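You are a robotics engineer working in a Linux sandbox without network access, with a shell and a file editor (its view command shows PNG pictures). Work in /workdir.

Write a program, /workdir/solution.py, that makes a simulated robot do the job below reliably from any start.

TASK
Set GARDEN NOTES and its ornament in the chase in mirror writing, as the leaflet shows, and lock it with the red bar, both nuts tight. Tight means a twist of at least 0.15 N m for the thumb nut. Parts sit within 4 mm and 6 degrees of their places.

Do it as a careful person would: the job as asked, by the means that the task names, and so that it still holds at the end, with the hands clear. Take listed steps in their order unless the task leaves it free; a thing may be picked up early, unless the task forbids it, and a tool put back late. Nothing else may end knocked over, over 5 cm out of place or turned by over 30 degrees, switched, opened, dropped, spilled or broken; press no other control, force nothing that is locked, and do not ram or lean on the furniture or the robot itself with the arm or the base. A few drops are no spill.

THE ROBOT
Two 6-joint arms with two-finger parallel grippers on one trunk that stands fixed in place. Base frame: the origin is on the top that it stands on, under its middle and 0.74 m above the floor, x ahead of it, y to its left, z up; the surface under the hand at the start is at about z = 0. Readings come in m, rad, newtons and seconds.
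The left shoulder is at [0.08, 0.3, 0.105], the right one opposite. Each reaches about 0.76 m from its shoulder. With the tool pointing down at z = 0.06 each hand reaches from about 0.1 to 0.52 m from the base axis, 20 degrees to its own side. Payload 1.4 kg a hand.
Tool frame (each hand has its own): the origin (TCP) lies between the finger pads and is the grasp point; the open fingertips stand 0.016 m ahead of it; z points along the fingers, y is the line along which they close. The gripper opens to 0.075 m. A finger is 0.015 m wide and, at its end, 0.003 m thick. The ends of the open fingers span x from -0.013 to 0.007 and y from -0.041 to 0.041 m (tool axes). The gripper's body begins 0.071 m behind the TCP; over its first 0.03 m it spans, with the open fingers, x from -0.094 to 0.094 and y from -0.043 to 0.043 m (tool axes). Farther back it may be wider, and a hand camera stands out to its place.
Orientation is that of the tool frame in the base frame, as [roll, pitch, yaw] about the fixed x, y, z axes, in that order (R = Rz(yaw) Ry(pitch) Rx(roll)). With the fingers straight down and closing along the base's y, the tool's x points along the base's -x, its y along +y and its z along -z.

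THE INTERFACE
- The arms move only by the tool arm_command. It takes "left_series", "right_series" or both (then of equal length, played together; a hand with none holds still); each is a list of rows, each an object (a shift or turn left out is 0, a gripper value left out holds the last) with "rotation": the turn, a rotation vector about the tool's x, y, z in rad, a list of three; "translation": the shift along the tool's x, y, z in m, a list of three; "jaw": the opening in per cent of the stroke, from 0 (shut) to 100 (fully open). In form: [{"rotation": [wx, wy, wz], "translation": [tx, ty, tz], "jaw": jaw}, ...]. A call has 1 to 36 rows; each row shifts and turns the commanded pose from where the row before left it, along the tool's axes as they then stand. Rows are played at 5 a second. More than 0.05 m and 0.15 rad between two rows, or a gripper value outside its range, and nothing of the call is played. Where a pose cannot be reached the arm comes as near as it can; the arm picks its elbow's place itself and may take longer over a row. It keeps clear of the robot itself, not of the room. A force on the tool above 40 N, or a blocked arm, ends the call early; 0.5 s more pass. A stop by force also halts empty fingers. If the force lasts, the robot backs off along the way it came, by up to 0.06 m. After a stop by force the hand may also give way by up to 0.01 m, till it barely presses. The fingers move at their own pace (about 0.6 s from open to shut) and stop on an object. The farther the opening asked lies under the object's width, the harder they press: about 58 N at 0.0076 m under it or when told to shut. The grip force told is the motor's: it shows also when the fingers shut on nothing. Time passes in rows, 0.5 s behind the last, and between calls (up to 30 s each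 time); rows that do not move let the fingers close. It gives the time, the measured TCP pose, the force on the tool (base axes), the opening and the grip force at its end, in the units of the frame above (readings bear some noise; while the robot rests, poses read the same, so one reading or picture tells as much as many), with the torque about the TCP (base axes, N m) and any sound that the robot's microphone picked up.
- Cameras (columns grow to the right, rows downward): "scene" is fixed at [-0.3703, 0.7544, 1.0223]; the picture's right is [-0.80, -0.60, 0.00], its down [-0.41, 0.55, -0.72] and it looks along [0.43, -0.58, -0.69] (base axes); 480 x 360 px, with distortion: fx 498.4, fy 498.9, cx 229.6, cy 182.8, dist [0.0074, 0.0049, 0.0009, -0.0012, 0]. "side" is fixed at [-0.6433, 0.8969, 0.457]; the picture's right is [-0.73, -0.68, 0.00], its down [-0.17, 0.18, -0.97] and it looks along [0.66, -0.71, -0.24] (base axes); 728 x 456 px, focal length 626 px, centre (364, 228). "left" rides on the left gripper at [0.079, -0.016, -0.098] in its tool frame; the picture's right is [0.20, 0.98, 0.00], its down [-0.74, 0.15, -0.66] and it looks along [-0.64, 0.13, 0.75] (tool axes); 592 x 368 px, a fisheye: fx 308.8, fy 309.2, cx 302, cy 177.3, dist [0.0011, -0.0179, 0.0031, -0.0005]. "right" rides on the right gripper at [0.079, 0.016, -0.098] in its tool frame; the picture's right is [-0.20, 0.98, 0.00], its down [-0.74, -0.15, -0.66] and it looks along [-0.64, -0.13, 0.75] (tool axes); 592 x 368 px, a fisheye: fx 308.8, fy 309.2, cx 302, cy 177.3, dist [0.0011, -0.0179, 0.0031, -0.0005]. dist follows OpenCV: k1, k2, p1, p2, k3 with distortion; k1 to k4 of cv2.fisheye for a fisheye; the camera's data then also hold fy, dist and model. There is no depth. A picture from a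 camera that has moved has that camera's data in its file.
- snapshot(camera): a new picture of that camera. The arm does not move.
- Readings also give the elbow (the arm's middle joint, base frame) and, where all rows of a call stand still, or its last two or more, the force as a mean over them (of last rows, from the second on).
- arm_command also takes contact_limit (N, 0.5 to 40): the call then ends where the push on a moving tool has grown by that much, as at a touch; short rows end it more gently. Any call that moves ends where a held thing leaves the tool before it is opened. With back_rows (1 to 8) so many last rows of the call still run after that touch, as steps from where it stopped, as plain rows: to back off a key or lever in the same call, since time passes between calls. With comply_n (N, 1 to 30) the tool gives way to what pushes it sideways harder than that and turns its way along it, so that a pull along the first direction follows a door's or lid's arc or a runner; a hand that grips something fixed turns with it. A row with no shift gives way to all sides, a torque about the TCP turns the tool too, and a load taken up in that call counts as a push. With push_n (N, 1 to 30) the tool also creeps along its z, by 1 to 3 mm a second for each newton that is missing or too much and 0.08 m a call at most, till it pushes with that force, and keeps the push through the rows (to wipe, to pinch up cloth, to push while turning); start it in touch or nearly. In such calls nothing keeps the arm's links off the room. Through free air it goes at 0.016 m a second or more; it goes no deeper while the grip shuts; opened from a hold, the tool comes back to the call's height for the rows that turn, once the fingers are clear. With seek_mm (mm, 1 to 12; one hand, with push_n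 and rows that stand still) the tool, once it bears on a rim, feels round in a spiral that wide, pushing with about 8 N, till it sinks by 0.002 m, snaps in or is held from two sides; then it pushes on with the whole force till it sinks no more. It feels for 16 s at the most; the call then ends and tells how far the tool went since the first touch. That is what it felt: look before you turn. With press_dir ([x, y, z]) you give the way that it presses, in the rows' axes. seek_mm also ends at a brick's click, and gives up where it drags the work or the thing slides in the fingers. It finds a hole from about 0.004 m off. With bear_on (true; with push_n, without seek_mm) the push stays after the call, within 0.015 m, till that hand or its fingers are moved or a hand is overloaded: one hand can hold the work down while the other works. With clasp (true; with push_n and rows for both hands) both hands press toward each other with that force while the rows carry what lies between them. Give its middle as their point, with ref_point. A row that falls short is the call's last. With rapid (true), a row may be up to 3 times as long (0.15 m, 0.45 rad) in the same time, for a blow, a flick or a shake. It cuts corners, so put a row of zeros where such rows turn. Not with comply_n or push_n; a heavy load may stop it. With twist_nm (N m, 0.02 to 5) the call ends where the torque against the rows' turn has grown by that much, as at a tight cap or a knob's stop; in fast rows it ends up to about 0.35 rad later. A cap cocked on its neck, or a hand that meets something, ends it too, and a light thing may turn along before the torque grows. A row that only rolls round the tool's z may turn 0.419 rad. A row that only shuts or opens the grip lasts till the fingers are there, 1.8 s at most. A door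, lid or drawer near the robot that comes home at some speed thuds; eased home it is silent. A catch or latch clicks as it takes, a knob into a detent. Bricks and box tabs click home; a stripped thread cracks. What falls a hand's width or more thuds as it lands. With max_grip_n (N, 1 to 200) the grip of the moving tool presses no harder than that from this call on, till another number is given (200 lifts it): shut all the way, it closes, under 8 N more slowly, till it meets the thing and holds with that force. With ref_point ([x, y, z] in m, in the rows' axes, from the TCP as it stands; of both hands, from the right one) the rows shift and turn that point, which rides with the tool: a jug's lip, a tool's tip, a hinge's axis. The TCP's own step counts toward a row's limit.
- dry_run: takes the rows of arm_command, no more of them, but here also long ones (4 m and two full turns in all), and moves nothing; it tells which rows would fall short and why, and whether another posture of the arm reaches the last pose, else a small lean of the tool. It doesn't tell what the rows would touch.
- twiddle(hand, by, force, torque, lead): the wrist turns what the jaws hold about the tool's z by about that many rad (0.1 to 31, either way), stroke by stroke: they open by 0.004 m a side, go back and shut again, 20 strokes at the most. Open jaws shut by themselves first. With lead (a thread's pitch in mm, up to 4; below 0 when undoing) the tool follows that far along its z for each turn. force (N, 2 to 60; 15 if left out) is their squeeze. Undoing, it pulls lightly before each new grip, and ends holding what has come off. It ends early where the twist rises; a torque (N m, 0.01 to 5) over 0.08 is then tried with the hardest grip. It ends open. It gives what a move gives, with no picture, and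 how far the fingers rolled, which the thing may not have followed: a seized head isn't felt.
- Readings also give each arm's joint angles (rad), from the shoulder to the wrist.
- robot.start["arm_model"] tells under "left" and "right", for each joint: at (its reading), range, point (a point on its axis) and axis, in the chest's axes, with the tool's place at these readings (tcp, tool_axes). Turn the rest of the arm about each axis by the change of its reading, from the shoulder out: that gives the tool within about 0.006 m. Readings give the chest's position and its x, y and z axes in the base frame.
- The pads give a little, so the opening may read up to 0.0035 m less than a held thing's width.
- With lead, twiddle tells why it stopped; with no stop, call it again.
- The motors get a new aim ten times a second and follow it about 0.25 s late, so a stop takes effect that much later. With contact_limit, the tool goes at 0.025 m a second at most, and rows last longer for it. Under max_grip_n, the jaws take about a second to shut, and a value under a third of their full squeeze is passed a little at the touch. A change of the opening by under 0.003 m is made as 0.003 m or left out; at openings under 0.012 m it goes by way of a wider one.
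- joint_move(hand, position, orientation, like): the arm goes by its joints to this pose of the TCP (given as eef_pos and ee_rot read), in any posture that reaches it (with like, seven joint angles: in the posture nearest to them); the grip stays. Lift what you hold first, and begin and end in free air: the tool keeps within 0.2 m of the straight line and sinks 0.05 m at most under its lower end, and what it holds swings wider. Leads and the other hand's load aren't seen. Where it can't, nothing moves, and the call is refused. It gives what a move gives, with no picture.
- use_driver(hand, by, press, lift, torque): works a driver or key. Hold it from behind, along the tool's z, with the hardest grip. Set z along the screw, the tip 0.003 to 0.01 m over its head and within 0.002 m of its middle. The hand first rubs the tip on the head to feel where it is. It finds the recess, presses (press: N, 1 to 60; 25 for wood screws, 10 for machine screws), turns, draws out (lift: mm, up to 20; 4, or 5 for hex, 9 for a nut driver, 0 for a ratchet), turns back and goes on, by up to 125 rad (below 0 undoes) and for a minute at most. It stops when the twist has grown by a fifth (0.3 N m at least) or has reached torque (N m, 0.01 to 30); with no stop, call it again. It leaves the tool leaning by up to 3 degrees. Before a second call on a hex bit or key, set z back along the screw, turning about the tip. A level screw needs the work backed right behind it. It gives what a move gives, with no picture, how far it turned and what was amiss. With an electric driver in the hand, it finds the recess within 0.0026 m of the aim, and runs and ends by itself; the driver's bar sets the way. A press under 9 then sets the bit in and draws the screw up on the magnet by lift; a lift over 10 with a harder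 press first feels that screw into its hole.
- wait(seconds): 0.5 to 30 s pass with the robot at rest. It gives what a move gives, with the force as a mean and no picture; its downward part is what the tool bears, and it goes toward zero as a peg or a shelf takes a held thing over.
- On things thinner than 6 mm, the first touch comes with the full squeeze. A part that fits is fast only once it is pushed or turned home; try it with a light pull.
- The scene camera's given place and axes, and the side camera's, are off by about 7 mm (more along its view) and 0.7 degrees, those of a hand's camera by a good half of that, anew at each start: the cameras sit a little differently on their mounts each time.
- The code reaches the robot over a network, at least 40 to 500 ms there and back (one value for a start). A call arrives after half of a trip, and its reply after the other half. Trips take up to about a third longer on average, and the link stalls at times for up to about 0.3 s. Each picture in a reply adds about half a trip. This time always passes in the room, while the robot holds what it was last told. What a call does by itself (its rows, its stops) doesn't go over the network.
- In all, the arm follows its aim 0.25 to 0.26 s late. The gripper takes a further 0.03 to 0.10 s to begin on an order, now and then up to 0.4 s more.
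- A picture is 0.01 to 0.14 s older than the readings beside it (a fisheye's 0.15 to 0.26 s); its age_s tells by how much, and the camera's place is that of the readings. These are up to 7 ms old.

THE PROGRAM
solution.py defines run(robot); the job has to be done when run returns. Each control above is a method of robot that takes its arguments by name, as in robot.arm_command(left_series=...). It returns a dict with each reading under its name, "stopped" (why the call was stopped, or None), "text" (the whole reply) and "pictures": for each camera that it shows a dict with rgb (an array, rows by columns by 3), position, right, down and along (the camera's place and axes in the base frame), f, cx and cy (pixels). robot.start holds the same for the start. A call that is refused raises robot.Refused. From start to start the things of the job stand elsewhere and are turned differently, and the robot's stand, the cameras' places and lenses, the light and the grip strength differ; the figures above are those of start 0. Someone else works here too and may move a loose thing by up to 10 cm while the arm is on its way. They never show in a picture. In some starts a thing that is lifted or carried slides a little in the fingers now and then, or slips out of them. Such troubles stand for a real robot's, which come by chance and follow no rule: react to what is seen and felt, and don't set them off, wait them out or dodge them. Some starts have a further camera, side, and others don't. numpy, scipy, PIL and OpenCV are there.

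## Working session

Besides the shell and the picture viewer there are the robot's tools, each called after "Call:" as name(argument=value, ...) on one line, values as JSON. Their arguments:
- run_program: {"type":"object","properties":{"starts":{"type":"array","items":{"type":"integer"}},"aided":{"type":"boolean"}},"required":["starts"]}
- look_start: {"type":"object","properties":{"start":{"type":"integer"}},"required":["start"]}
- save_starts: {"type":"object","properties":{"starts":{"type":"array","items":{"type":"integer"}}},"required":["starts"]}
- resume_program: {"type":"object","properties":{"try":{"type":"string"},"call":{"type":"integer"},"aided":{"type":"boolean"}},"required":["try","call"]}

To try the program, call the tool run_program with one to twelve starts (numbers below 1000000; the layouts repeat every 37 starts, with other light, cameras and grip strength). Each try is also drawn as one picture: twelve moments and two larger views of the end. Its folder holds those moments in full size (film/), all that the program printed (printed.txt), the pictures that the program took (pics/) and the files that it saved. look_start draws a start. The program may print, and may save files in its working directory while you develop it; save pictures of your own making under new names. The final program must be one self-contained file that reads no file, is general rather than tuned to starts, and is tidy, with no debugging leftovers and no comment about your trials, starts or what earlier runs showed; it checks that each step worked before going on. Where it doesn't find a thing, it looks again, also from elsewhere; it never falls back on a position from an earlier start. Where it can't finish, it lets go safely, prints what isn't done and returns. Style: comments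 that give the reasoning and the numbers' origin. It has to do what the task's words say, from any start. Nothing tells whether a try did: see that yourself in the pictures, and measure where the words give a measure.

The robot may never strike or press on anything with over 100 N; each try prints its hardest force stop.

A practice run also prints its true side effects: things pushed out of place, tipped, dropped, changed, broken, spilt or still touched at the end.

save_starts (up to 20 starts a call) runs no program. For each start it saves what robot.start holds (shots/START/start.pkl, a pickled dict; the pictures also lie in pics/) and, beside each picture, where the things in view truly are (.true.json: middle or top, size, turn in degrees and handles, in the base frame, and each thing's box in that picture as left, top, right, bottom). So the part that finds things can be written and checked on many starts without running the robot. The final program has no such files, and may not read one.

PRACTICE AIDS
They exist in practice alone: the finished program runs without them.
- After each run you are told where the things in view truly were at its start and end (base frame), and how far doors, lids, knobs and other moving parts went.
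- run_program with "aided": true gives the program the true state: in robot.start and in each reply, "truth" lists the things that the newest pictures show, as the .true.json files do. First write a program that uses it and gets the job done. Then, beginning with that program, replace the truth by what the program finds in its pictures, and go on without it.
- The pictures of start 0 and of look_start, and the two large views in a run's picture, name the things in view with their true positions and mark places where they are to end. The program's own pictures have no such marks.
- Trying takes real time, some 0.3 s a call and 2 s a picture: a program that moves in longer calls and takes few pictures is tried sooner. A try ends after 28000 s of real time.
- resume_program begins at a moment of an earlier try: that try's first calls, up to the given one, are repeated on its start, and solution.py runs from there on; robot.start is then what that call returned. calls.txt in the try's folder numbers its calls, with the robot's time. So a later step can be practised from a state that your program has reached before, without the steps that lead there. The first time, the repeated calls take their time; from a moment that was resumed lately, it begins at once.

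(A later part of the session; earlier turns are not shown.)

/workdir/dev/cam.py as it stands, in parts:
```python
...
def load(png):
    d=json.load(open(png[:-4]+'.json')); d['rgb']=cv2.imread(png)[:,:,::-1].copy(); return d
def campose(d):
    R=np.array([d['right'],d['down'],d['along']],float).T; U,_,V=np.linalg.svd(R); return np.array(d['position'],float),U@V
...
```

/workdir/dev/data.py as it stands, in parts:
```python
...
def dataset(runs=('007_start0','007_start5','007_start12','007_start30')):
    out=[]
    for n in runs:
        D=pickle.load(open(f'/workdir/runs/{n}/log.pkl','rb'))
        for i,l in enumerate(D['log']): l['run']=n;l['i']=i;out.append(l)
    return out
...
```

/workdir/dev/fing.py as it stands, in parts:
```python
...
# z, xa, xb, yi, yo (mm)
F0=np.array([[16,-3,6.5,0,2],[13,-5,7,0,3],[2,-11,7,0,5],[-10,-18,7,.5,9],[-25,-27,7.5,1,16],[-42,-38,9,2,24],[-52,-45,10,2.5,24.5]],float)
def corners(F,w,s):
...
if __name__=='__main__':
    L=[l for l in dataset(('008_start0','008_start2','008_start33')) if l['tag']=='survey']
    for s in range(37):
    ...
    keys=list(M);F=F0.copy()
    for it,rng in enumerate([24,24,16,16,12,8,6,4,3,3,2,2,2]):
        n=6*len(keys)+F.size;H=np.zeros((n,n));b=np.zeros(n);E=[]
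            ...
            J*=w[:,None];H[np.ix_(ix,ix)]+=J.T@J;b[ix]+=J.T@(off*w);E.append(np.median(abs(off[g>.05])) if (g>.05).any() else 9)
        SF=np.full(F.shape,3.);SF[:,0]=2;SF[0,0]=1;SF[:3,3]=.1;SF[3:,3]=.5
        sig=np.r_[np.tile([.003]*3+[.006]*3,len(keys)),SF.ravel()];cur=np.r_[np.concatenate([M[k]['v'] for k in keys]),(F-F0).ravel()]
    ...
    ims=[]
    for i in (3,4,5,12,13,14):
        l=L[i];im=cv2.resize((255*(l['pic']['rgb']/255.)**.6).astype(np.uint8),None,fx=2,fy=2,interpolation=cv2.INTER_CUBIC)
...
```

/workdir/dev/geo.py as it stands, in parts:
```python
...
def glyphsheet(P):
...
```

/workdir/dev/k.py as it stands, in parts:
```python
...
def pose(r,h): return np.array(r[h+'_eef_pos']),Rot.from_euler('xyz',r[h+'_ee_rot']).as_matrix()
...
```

View /tmp/m1.png

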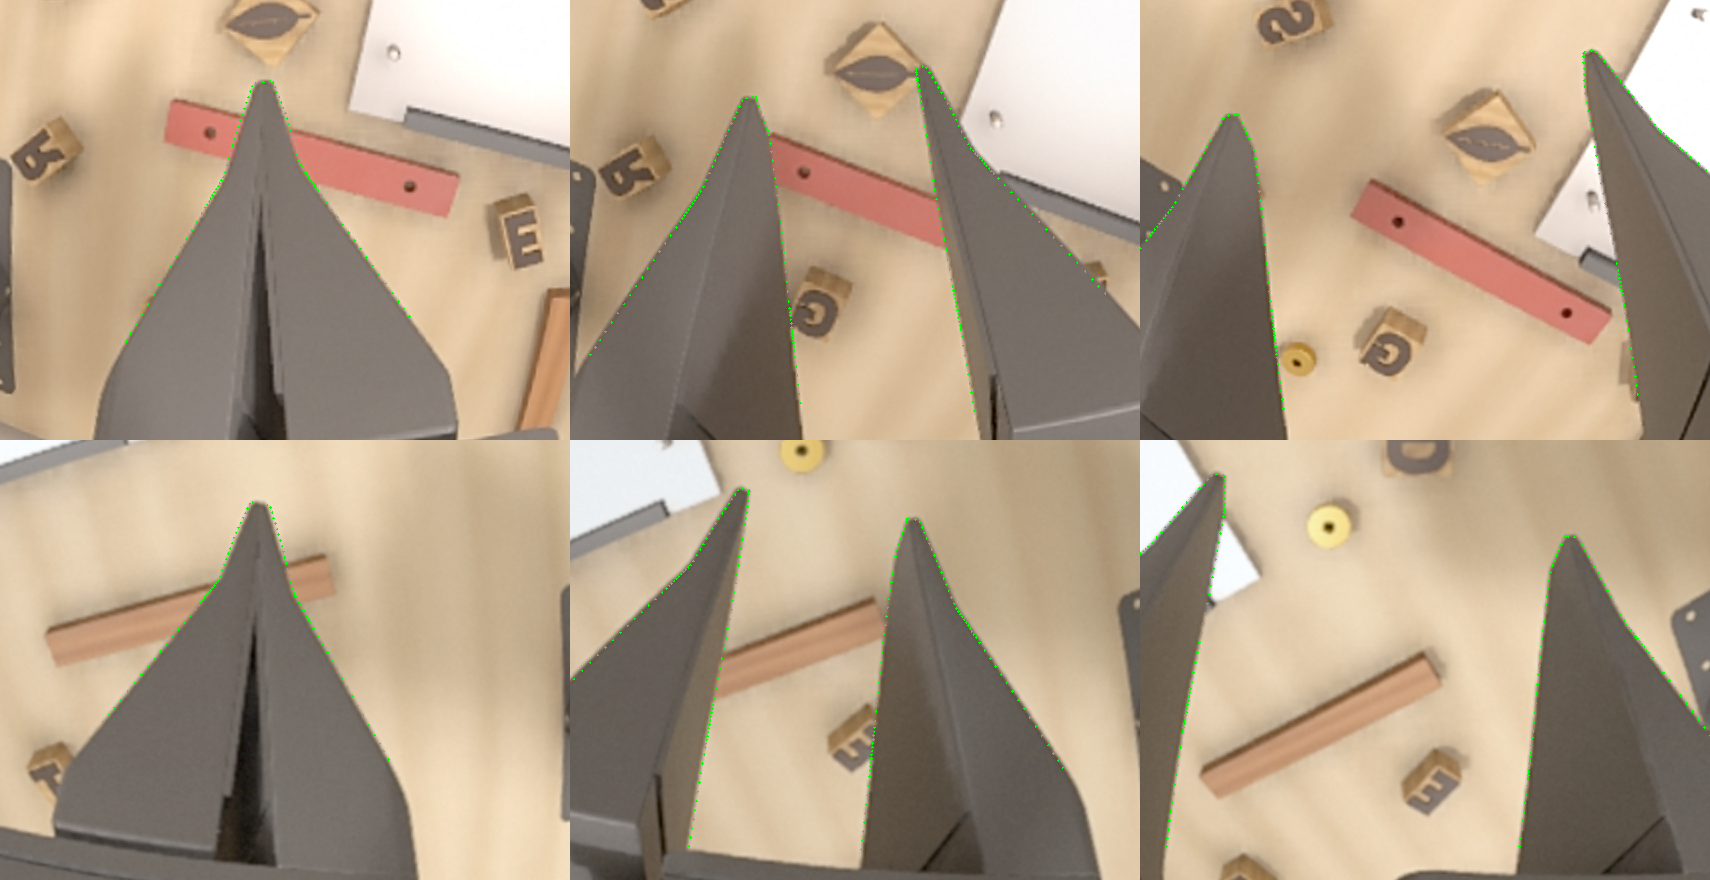

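```bash
cd /workdir/dev; python3 - <<'E'
s=open('fing.py').read()
s=s.replace("if l['tag']=='survey']","if l['tag']=='survey' and l['r'][l['h']+'_gripper_width']>.02]")
s=s.replace("SF[:,0]=2;SF[0,0]=1;","SF[:,0]=.7;SF[0,0]=.02;SF[:,2]=.1;")
s=s.replace("F0=np.array([[16,-3,6.5,0,2],[13,-5,7,0,3],[2,-11,7,0,5],[-10,-18,7,.5,9],[-25,-27,7.5,1,16],[-42,-38,9,2,24],[-52,-45,10,2.5,24.5]],float)","F0=np.array([[16,-1.5,5,0,1.5],[14,-5,6.5,0,2.5],[2,-14,7,0,4.5],[-13,-26,7,.5,6.5],[-22,-34,7,1,10],[-44,-52,7,2,19],[-54,-56,7,2.5,23]],float)")
s=s.replace("for i in (3,4,5,12,13,14)","for i in (2,3,5,8,9,11)")
s=s.replace("[24,24,16,16,12,8,6,4,3,3,2,2,2]","[24,24,16,16,12,8,6,4,3,3,2,2,2,2,2,2,2,2]")
open('fing.py','w').write(s)
E
python3 fing.py | tail -19
```

```text
14 [1.1 1.4 2.7]
15 [1.1 1.4 2.8]
16 [1.1 1.4 2.7]
17 [1.1 1.4 2.8]
[[ 16.    0.2   5.3   0.3   0.3]
 [ 15.6  -4.5   6.7   0.2   2.7]
 [  1.8 -16.7   6.7   0.1   5.1]
 [-12.  -29.3   6.8   0.9   7.5]
 [-21.7 -38.    7.    1.5  11.4]
 [-43.7 -57.6   7.    2.8  20.6]
 [-54.  -56.6   7.    2.4  24.8]]
left [ 78.6 -16.4 -97.8   0.2   0.6   0.8  -0.    0.   -0.1] [0.9 1.  0.3 3.5 3.  4.1 0.2 0.2 0.2] [np.float64(0.02), np.float64(-0.38), np.float64(-0.29)]
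right [ 78.7  16.1 -98.4  -0.2   0.1   0.5  -0.1  -0.1   0. ] [1.1 0.9 0.2 3.2 2.1 4.4 0.2 0.2 0.2] [np.float64(-0.16), np.float64(-0.34), np.float64(0.15)]
('008_start0', 'right') [-1.9  1.2  8.  -0.3 -0.4  0.1] [-3.   0.5  8.1 -0.2 -0.3  0.1]
('008_start0', 'left') [-1.5  4.4  3.3  0.2 -0.3 -0.1] [-3.3  4.7  3.   0.2 -0.3 -0.3]
('008_start2', 'right') [-0.5  0.3 -2.8 -0.4 -0.4  0.2] [-1.8  1.1 -3.1 -0.3 -0.4  0.3]
('008_start2', 'left') [-2.   3.1  1.1  0.3 -0.   0.1] [-2.2  4.2  1.8 -0.  -0.  -0.1]
('008_start33', 'right') [-1.3 -0.8  6.2 -0.   0.1 -0.5] [-3.2 -0.6  6.3 -0.   0.1 -0.2]
('008_start33', 'left') [ 3.6 -4.7 -0.2 -0.6  0.2  0.1] [ 2.6 -2.8  0.1 -0.4  0.2  0.2]
```

```bash
cd /workdir/dev; cat > /tmp/a.py <<'E'
import sys;sys.path.insert(0,'/workdir/dev')
from fing import *
F,M=pickle.load(open('/workdir/keep/fing.pkl','rb'))
for k in list(M)[:6]:
    a,b=M[k],M['s'+k[0][9:],k[1]]
    print(k,a['p0']*1e3,b['p0']*1e3,(a['p0']+a['v'][:3])*1e3,(b['p0']+b['v'][:3])*1e3)
np.set_printoptions(precision=3)
for h in('left','right'):
    print(Rot.from_matrix([M[k]['R0'] for k in M if k[1]==h and k[0][0]=='s']).mean().as_matrix())
    print(np.std([Rot.from_matrix(M[k]['R0']@M['s0',h]['R0'].T).as_rotvec()*57.3 for k in M if k[1]==h and k[0][0]=='s'],0))
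L=dataset(('008_start0',))
for l in L[:9]:
    p,R=campose(l['pic']);tp,tR=pose(l['r'],l['h']);print((p-tp)@tR*1e3,Rot.from_matrix(tR.T@R).as_rotvec()*57.3)
print({k:v for k,v in l['pic'].items() if k!='rgb'});print(l['r'])
E
python3 /tmp/a.py
```

```text
('008_start0', 'right') [ 79.   15.4 -98.5] [ 79.9  16.2 -98.2] [ 77.1  16.6 -90.5] [ 76.9  16.7 -90.1]
('008_start0', 'left') [ 78.2 -15.1 -98. ] [ 79.9 -15.9 -97.7] [ 76.7 -10.7 -94.7] [ 76.6 -11.2 -94.7]
('008_start2', 'right') [ 77.8  15.8 -98.7] [ 79.   15.1 -98.4] [  77.3   16.1 -101.5] [  77.2   16.2 -101.5]
('008_start2', 'left') [ 79.3 -15.5 -97.2] [ 79.4 -17.1 -97.7] [ 77.3 -12.4 -96.1] [ 77.1 -12.9 -95.9]
('008_start33', 'right') [ 78.3  15.  -98.6] [ 80.2  15.5 -98.5] [ 77.   14.2 -92.4] [ 77.   14.9 -92.3]
('008_start33', 'left') [ 78.8 -14.7 -98. ] [ 79.9 -16.5 -97.9] [ 82.3 -19.4 -98.1] [ 82.5 -19.4 -97.8]
[[ 0.203 -0.739 -0.643]
 [ 0.979  0.153  0.133]
 [ 0.    -0.656  0.755]]
[0.044 0.077 0.045]
[[-0.203 -0.739 -0.643]
 [ 0.979 -0.153 -0.133]
 [ 0.    -0.657  0.754]]
[0.065 0.068 0.062]
[ 78.941  14.928 -98.426] [-29.447 -36.146  96.882]
[ 78.964  15.381 -98.503] [-29.415 -36.116  96.894]
[ 79.38   15.15  -98.068] [-29.455 -36.221  96.832]
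[ 79.533  14.963 -98.26 ] [-29.522 -36.169  96.898]
[ 79.49   15.354 -98.134] [-29.548 -36.16   96.844]
[ 79.321  15.316 -98.022] [-29.495 -36.102  96.886]
[ 79.642  15.878 -98.024] [-29.512 -36.202  96.877]
[ 79.936  15.588 -97.887] [-29.503 -36.172  96.78 ]
[ 79.634  16.163 -97.774] [-29.522 -36.186  96.828]
{'position': array([0.059, 0.03 , 0.33 ]), 'right': array([ 0.587,  0.806, -0.08 ]), 'down': array([ 0.789, -0.547,  0.28 ]), 'along': array([ 0.182, -0.228, -0.957]), 'f': 308.8, 'cx': 302.0, 'cy': 177.3, 'fy': 309.2, 'dist': array([ 0.001, -0.018,  0.003, -0.001]), 'model': 'fisheye', 'age_s': 0.191}
{'stopped': None, 'text': "time: 25.9\nleft_eef_pos: [0.3994, 0.2967, 0.1294]\nleft_ee_rot: [-3.133, 0.007, -3.133]\nleft_contact_force: [-0.1, 0.1, 0.6]\nleft_mean force: [0.2, 0.01, 0.19]\nleft_moment: [0.02, -0.03, 0.0]\nleft_gripper_width: 0.0751\nleft_grasp_force: 0.1\nleft_joint angles: [0.005, 0.431, 0.0, 1.279, 1.422, 1.564, 0.014]\nleft_elbow: [0.1899, 0.2991, 0.345]\nright_eef_pos: [0.0798, 0.0031, 0.2076]\nright_ee_rot: [3.136, -0.438, 2.7]\nright_contact_force: [0.3, 0.8, -0.7]\nright_mean force: [0.28, 0.91, 0.08]\nright_moment: [0.04, -0.01, 0.0]\nright_gripper_width: 0.0745\nright_grasp_force: 0.0\nright_joint angles: [1.134, 0.049, 0.0, 1.583, 1.501, 1.133, 1.578]\nright_elbow: [0.074, -0.2701, 0.369]\nright joints allow a turn about the tool's z of: [0.349, -1.047]\nchest position: [-0.0, -0.0001, 0.105]\nchest axes: [[1.0, 0.0, 0.0], [0.0, 1.0, 0.0], [0.0, 0.0, 1.0]]", 'time': 25.9, 'left_eef_pos': [0.3994, 0.2967, 0.1294], 'left_ee_rot': [-3.133, 0.007, -3.133], 'left_contact_force': [-0.1, 0.1, 0.6], 'left_mean force': [0.2, 0.01, 0.19], 'left_moment': [0.02, -0.03, 0.0], 'left_gripper_width': 0.0751, 'left_grasp_force': 0.1, 'left_joint angles':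 [0.005, 0.431, 0.0, 1.279, 1.422, 1.564, 0.014], 'left_elbow': [0.1899, 0.2991, 0.345], 'right_eef_pos': [0.0798, 0.0031, 0.2076], 'right_ee_rot': [3.136, -0.438, 2.7], 'right_contact_force': [0.3, 0.8, -0.7], 'right_mean force': [0.28, 0.91, 0.08], 'right_moment': [0.04, -0.01, 0.0], 'right_gripper_width': 0.0745, 'right_grasp_force': 0.0, 'right_joint angles': [1.134, 0.049, 0.0, 1.583, 1.501, 1.133, 1.578], 'right_elbow': [0.074, -0.2701, 0.369], "right joints allow a turn about the tool's z of": [0.349, -1.047], 'chest position': [-0.0, -0.0001, 0.105], 'chest axes': [[1.0, 0.0, 0.0], [0.0, 1.0, 0.0], [0.0, 0.0, 1.0]], 'truth': [{'name': 'type chase', 'centre': [0.375, -0.03, 0.013], 'size': [0.182, 0.171, 0.027], 'yaw': -90.0, 'tilt': 0, 'foot_top_z': [0.0, 0.027]}, {'name': 'spacing stick', 'centre': [0.314, 0.156, 0.007], 'size': [0.16, 0.021, 0.013], 'yaw': 1.0, 'tilt': 0, 'foot_top_z': [0.0, 0.013]}, {'name': 'letter g block', 'centre': [0.253, -0.224, 0.012], 'size': [0.027, 0.034, 0.023], 'yaw': -4.0, 'tilt': 0, 'foot_top_z': [0.0, 0.023]}, {'name': 'letter a block', 'centre': [0.477, 0.105, 0.012], 'size': [0.03, 0.034, 0.023], 'yaw': 167.0, 'tilt': 0, 'foot_top_z': [0.0, 0.023]}, {'name': 'letter r block', 'centre': [0.124, -0.184, 0.012], 'size': [0.024, 0.034, 0.023], 'yaw': 136.0, 'tilt': 0, 'foot_top_z': [0.0, 0.023]}, {'name': 'letter d block', 'centre': [0.185, 0.041, 0.012], 'size': [0.026, 0.034, 0.023], 'yaw': -117.0, 'tilt': 0, 'foot_top_z': [0.0, 0.023]}, {'name': 'letter e block', 'centre': [0.271, 0.222, 0.012], 'size': [0.02, 0.034, 0.023], 'yaw': 113.0, 'tilt': 0, 'foot_top_z': [0.0, 0.023]}, {'name': 'letter n block', 'centre': [0.421, -0.417, 0.012], 'size': [0.032, 0.034, 0.023], 'yaw': -118.0, 'tilt': 0, 'foot_top_z': [0.0, 0.023]}, {'name':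 'spacing stick', 'centre': [0.332, 0.347, 0.007], 'size': [0.16, 0.021, 0.013], 'yaw': 173.0, 'tilt': 0, 'foot_top_z': [0.0, 0.013]}, {'name': 'letter n block', 'centre': [0.118, -0.011, 0.012], 'size': [0.032, 0.034, 0.023], 'yaw': 47.0, 'tilt': 0, 'foot_top_z': [0.0, 0.023]}, {'name': 'letter o block', 'centre': [0.497, -0.15, 0.012], 'size': [0.029, 0.034, 0.023], 'yaw': -58.0, 'tilt': 0, 'foot_top_z': [0.0, 0.023]}, {'name': 'letter t block', 'centre': [0.423, 0.239, 0.012], 'size': [0.023, 0.034, 0.023], 'yaw': -170.0, 'tilt': 0, 'foot_top_z': [0.0, 0.023]}, {'name': 'letter e block', 'centre': [0.397, -0.163, 0.012], 'size': [0.02, 0.034, 0.023], 'yaw': -150.0, 'tilt': 0, 'foot_top_z': [0.0, 0.023]}, {'name': 'letter s block', 'centre': [0.123, -0.074, 0.012], 'size': [0.021, 0.034, 0.023], 'yaw': -45.0, 'tilt': 0, 'foot_top_z': [0.0, 0.023]}, {'name': 'leaf block', 'centre': [0.242, -0.083, 0.012], 'size': [0.035, 0.034, 0.023], 'yaw': 63.0, 'tilt': 0, 'foot_top_z': [0.0, 0.023]}, {'name': 'spacing stick', 'centre': [0.457, -0.273, 0.007], 'size': [0.16, 0.021, 0.013], 'yaw': -78.0, 'tilt': 0, 'foot_top_z': [0.0, 0.013]}], 'pictures': {}, 'cmd': array([ 1.134,  0.05 ,  1.58 ,  1.51 , -0.436,  1.571])}
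```

```bash
cd /workdir
python3 - <<'E'
import sys,pickle;sys.path.insert(0,'/workdir/dev')
from geo import *
L,P=pickle.load(open('/workdir/keep/boot3.pkl','rb'))
print({k:(round(float(v),2)) for k,v in P.items() if k not in('G','bias')})
print({(int(k)//11,int(k)%11):round(float(v),2) for k,v in P['bias'].items()})
for k,v in P['G'].items(): print(k,[len(l) for l in v])
glyphsheet(P)
E
```

```text
{'body': 20.45, 'top': 23.36, 'sl': 80.19, 'sw': 10.53, 'sh': 12.11, 'bl': 80.07, 'bw': 12.14, 'bh': 9.39, 'nr': 11.26, 'nh': 11.47, 'X': 90.96, 'Y': 85.19, 'head': 75.08, 'end': -56.05, 'floor': 7.0, 'wall': 16.6, 'in': 80.87, 'nhr': 2.66, 'hx': 54.96, 'hy': -0.06, 'hr': 3.37}
{(3, 1): -0.48, (3, 2): -0.4, (3, 5): -0.08, (3, 6): -0.08, (4, 1): -0.1, (5, 1): -0.25, (6, 1): -0.34, (7, 1): -0.31, (8, 1): 0.05, (8, 7): -0.31, (3, 4): 0.01, (7, 2): 0.0, (8, 2): 0.28, (5, 7): 0.0}
E [12]
T [8]
N [10]
A [8, 3]
O [24, 16]
D [15, 11]
G [36]
R [14, 7]
S [36]
* [19]
```

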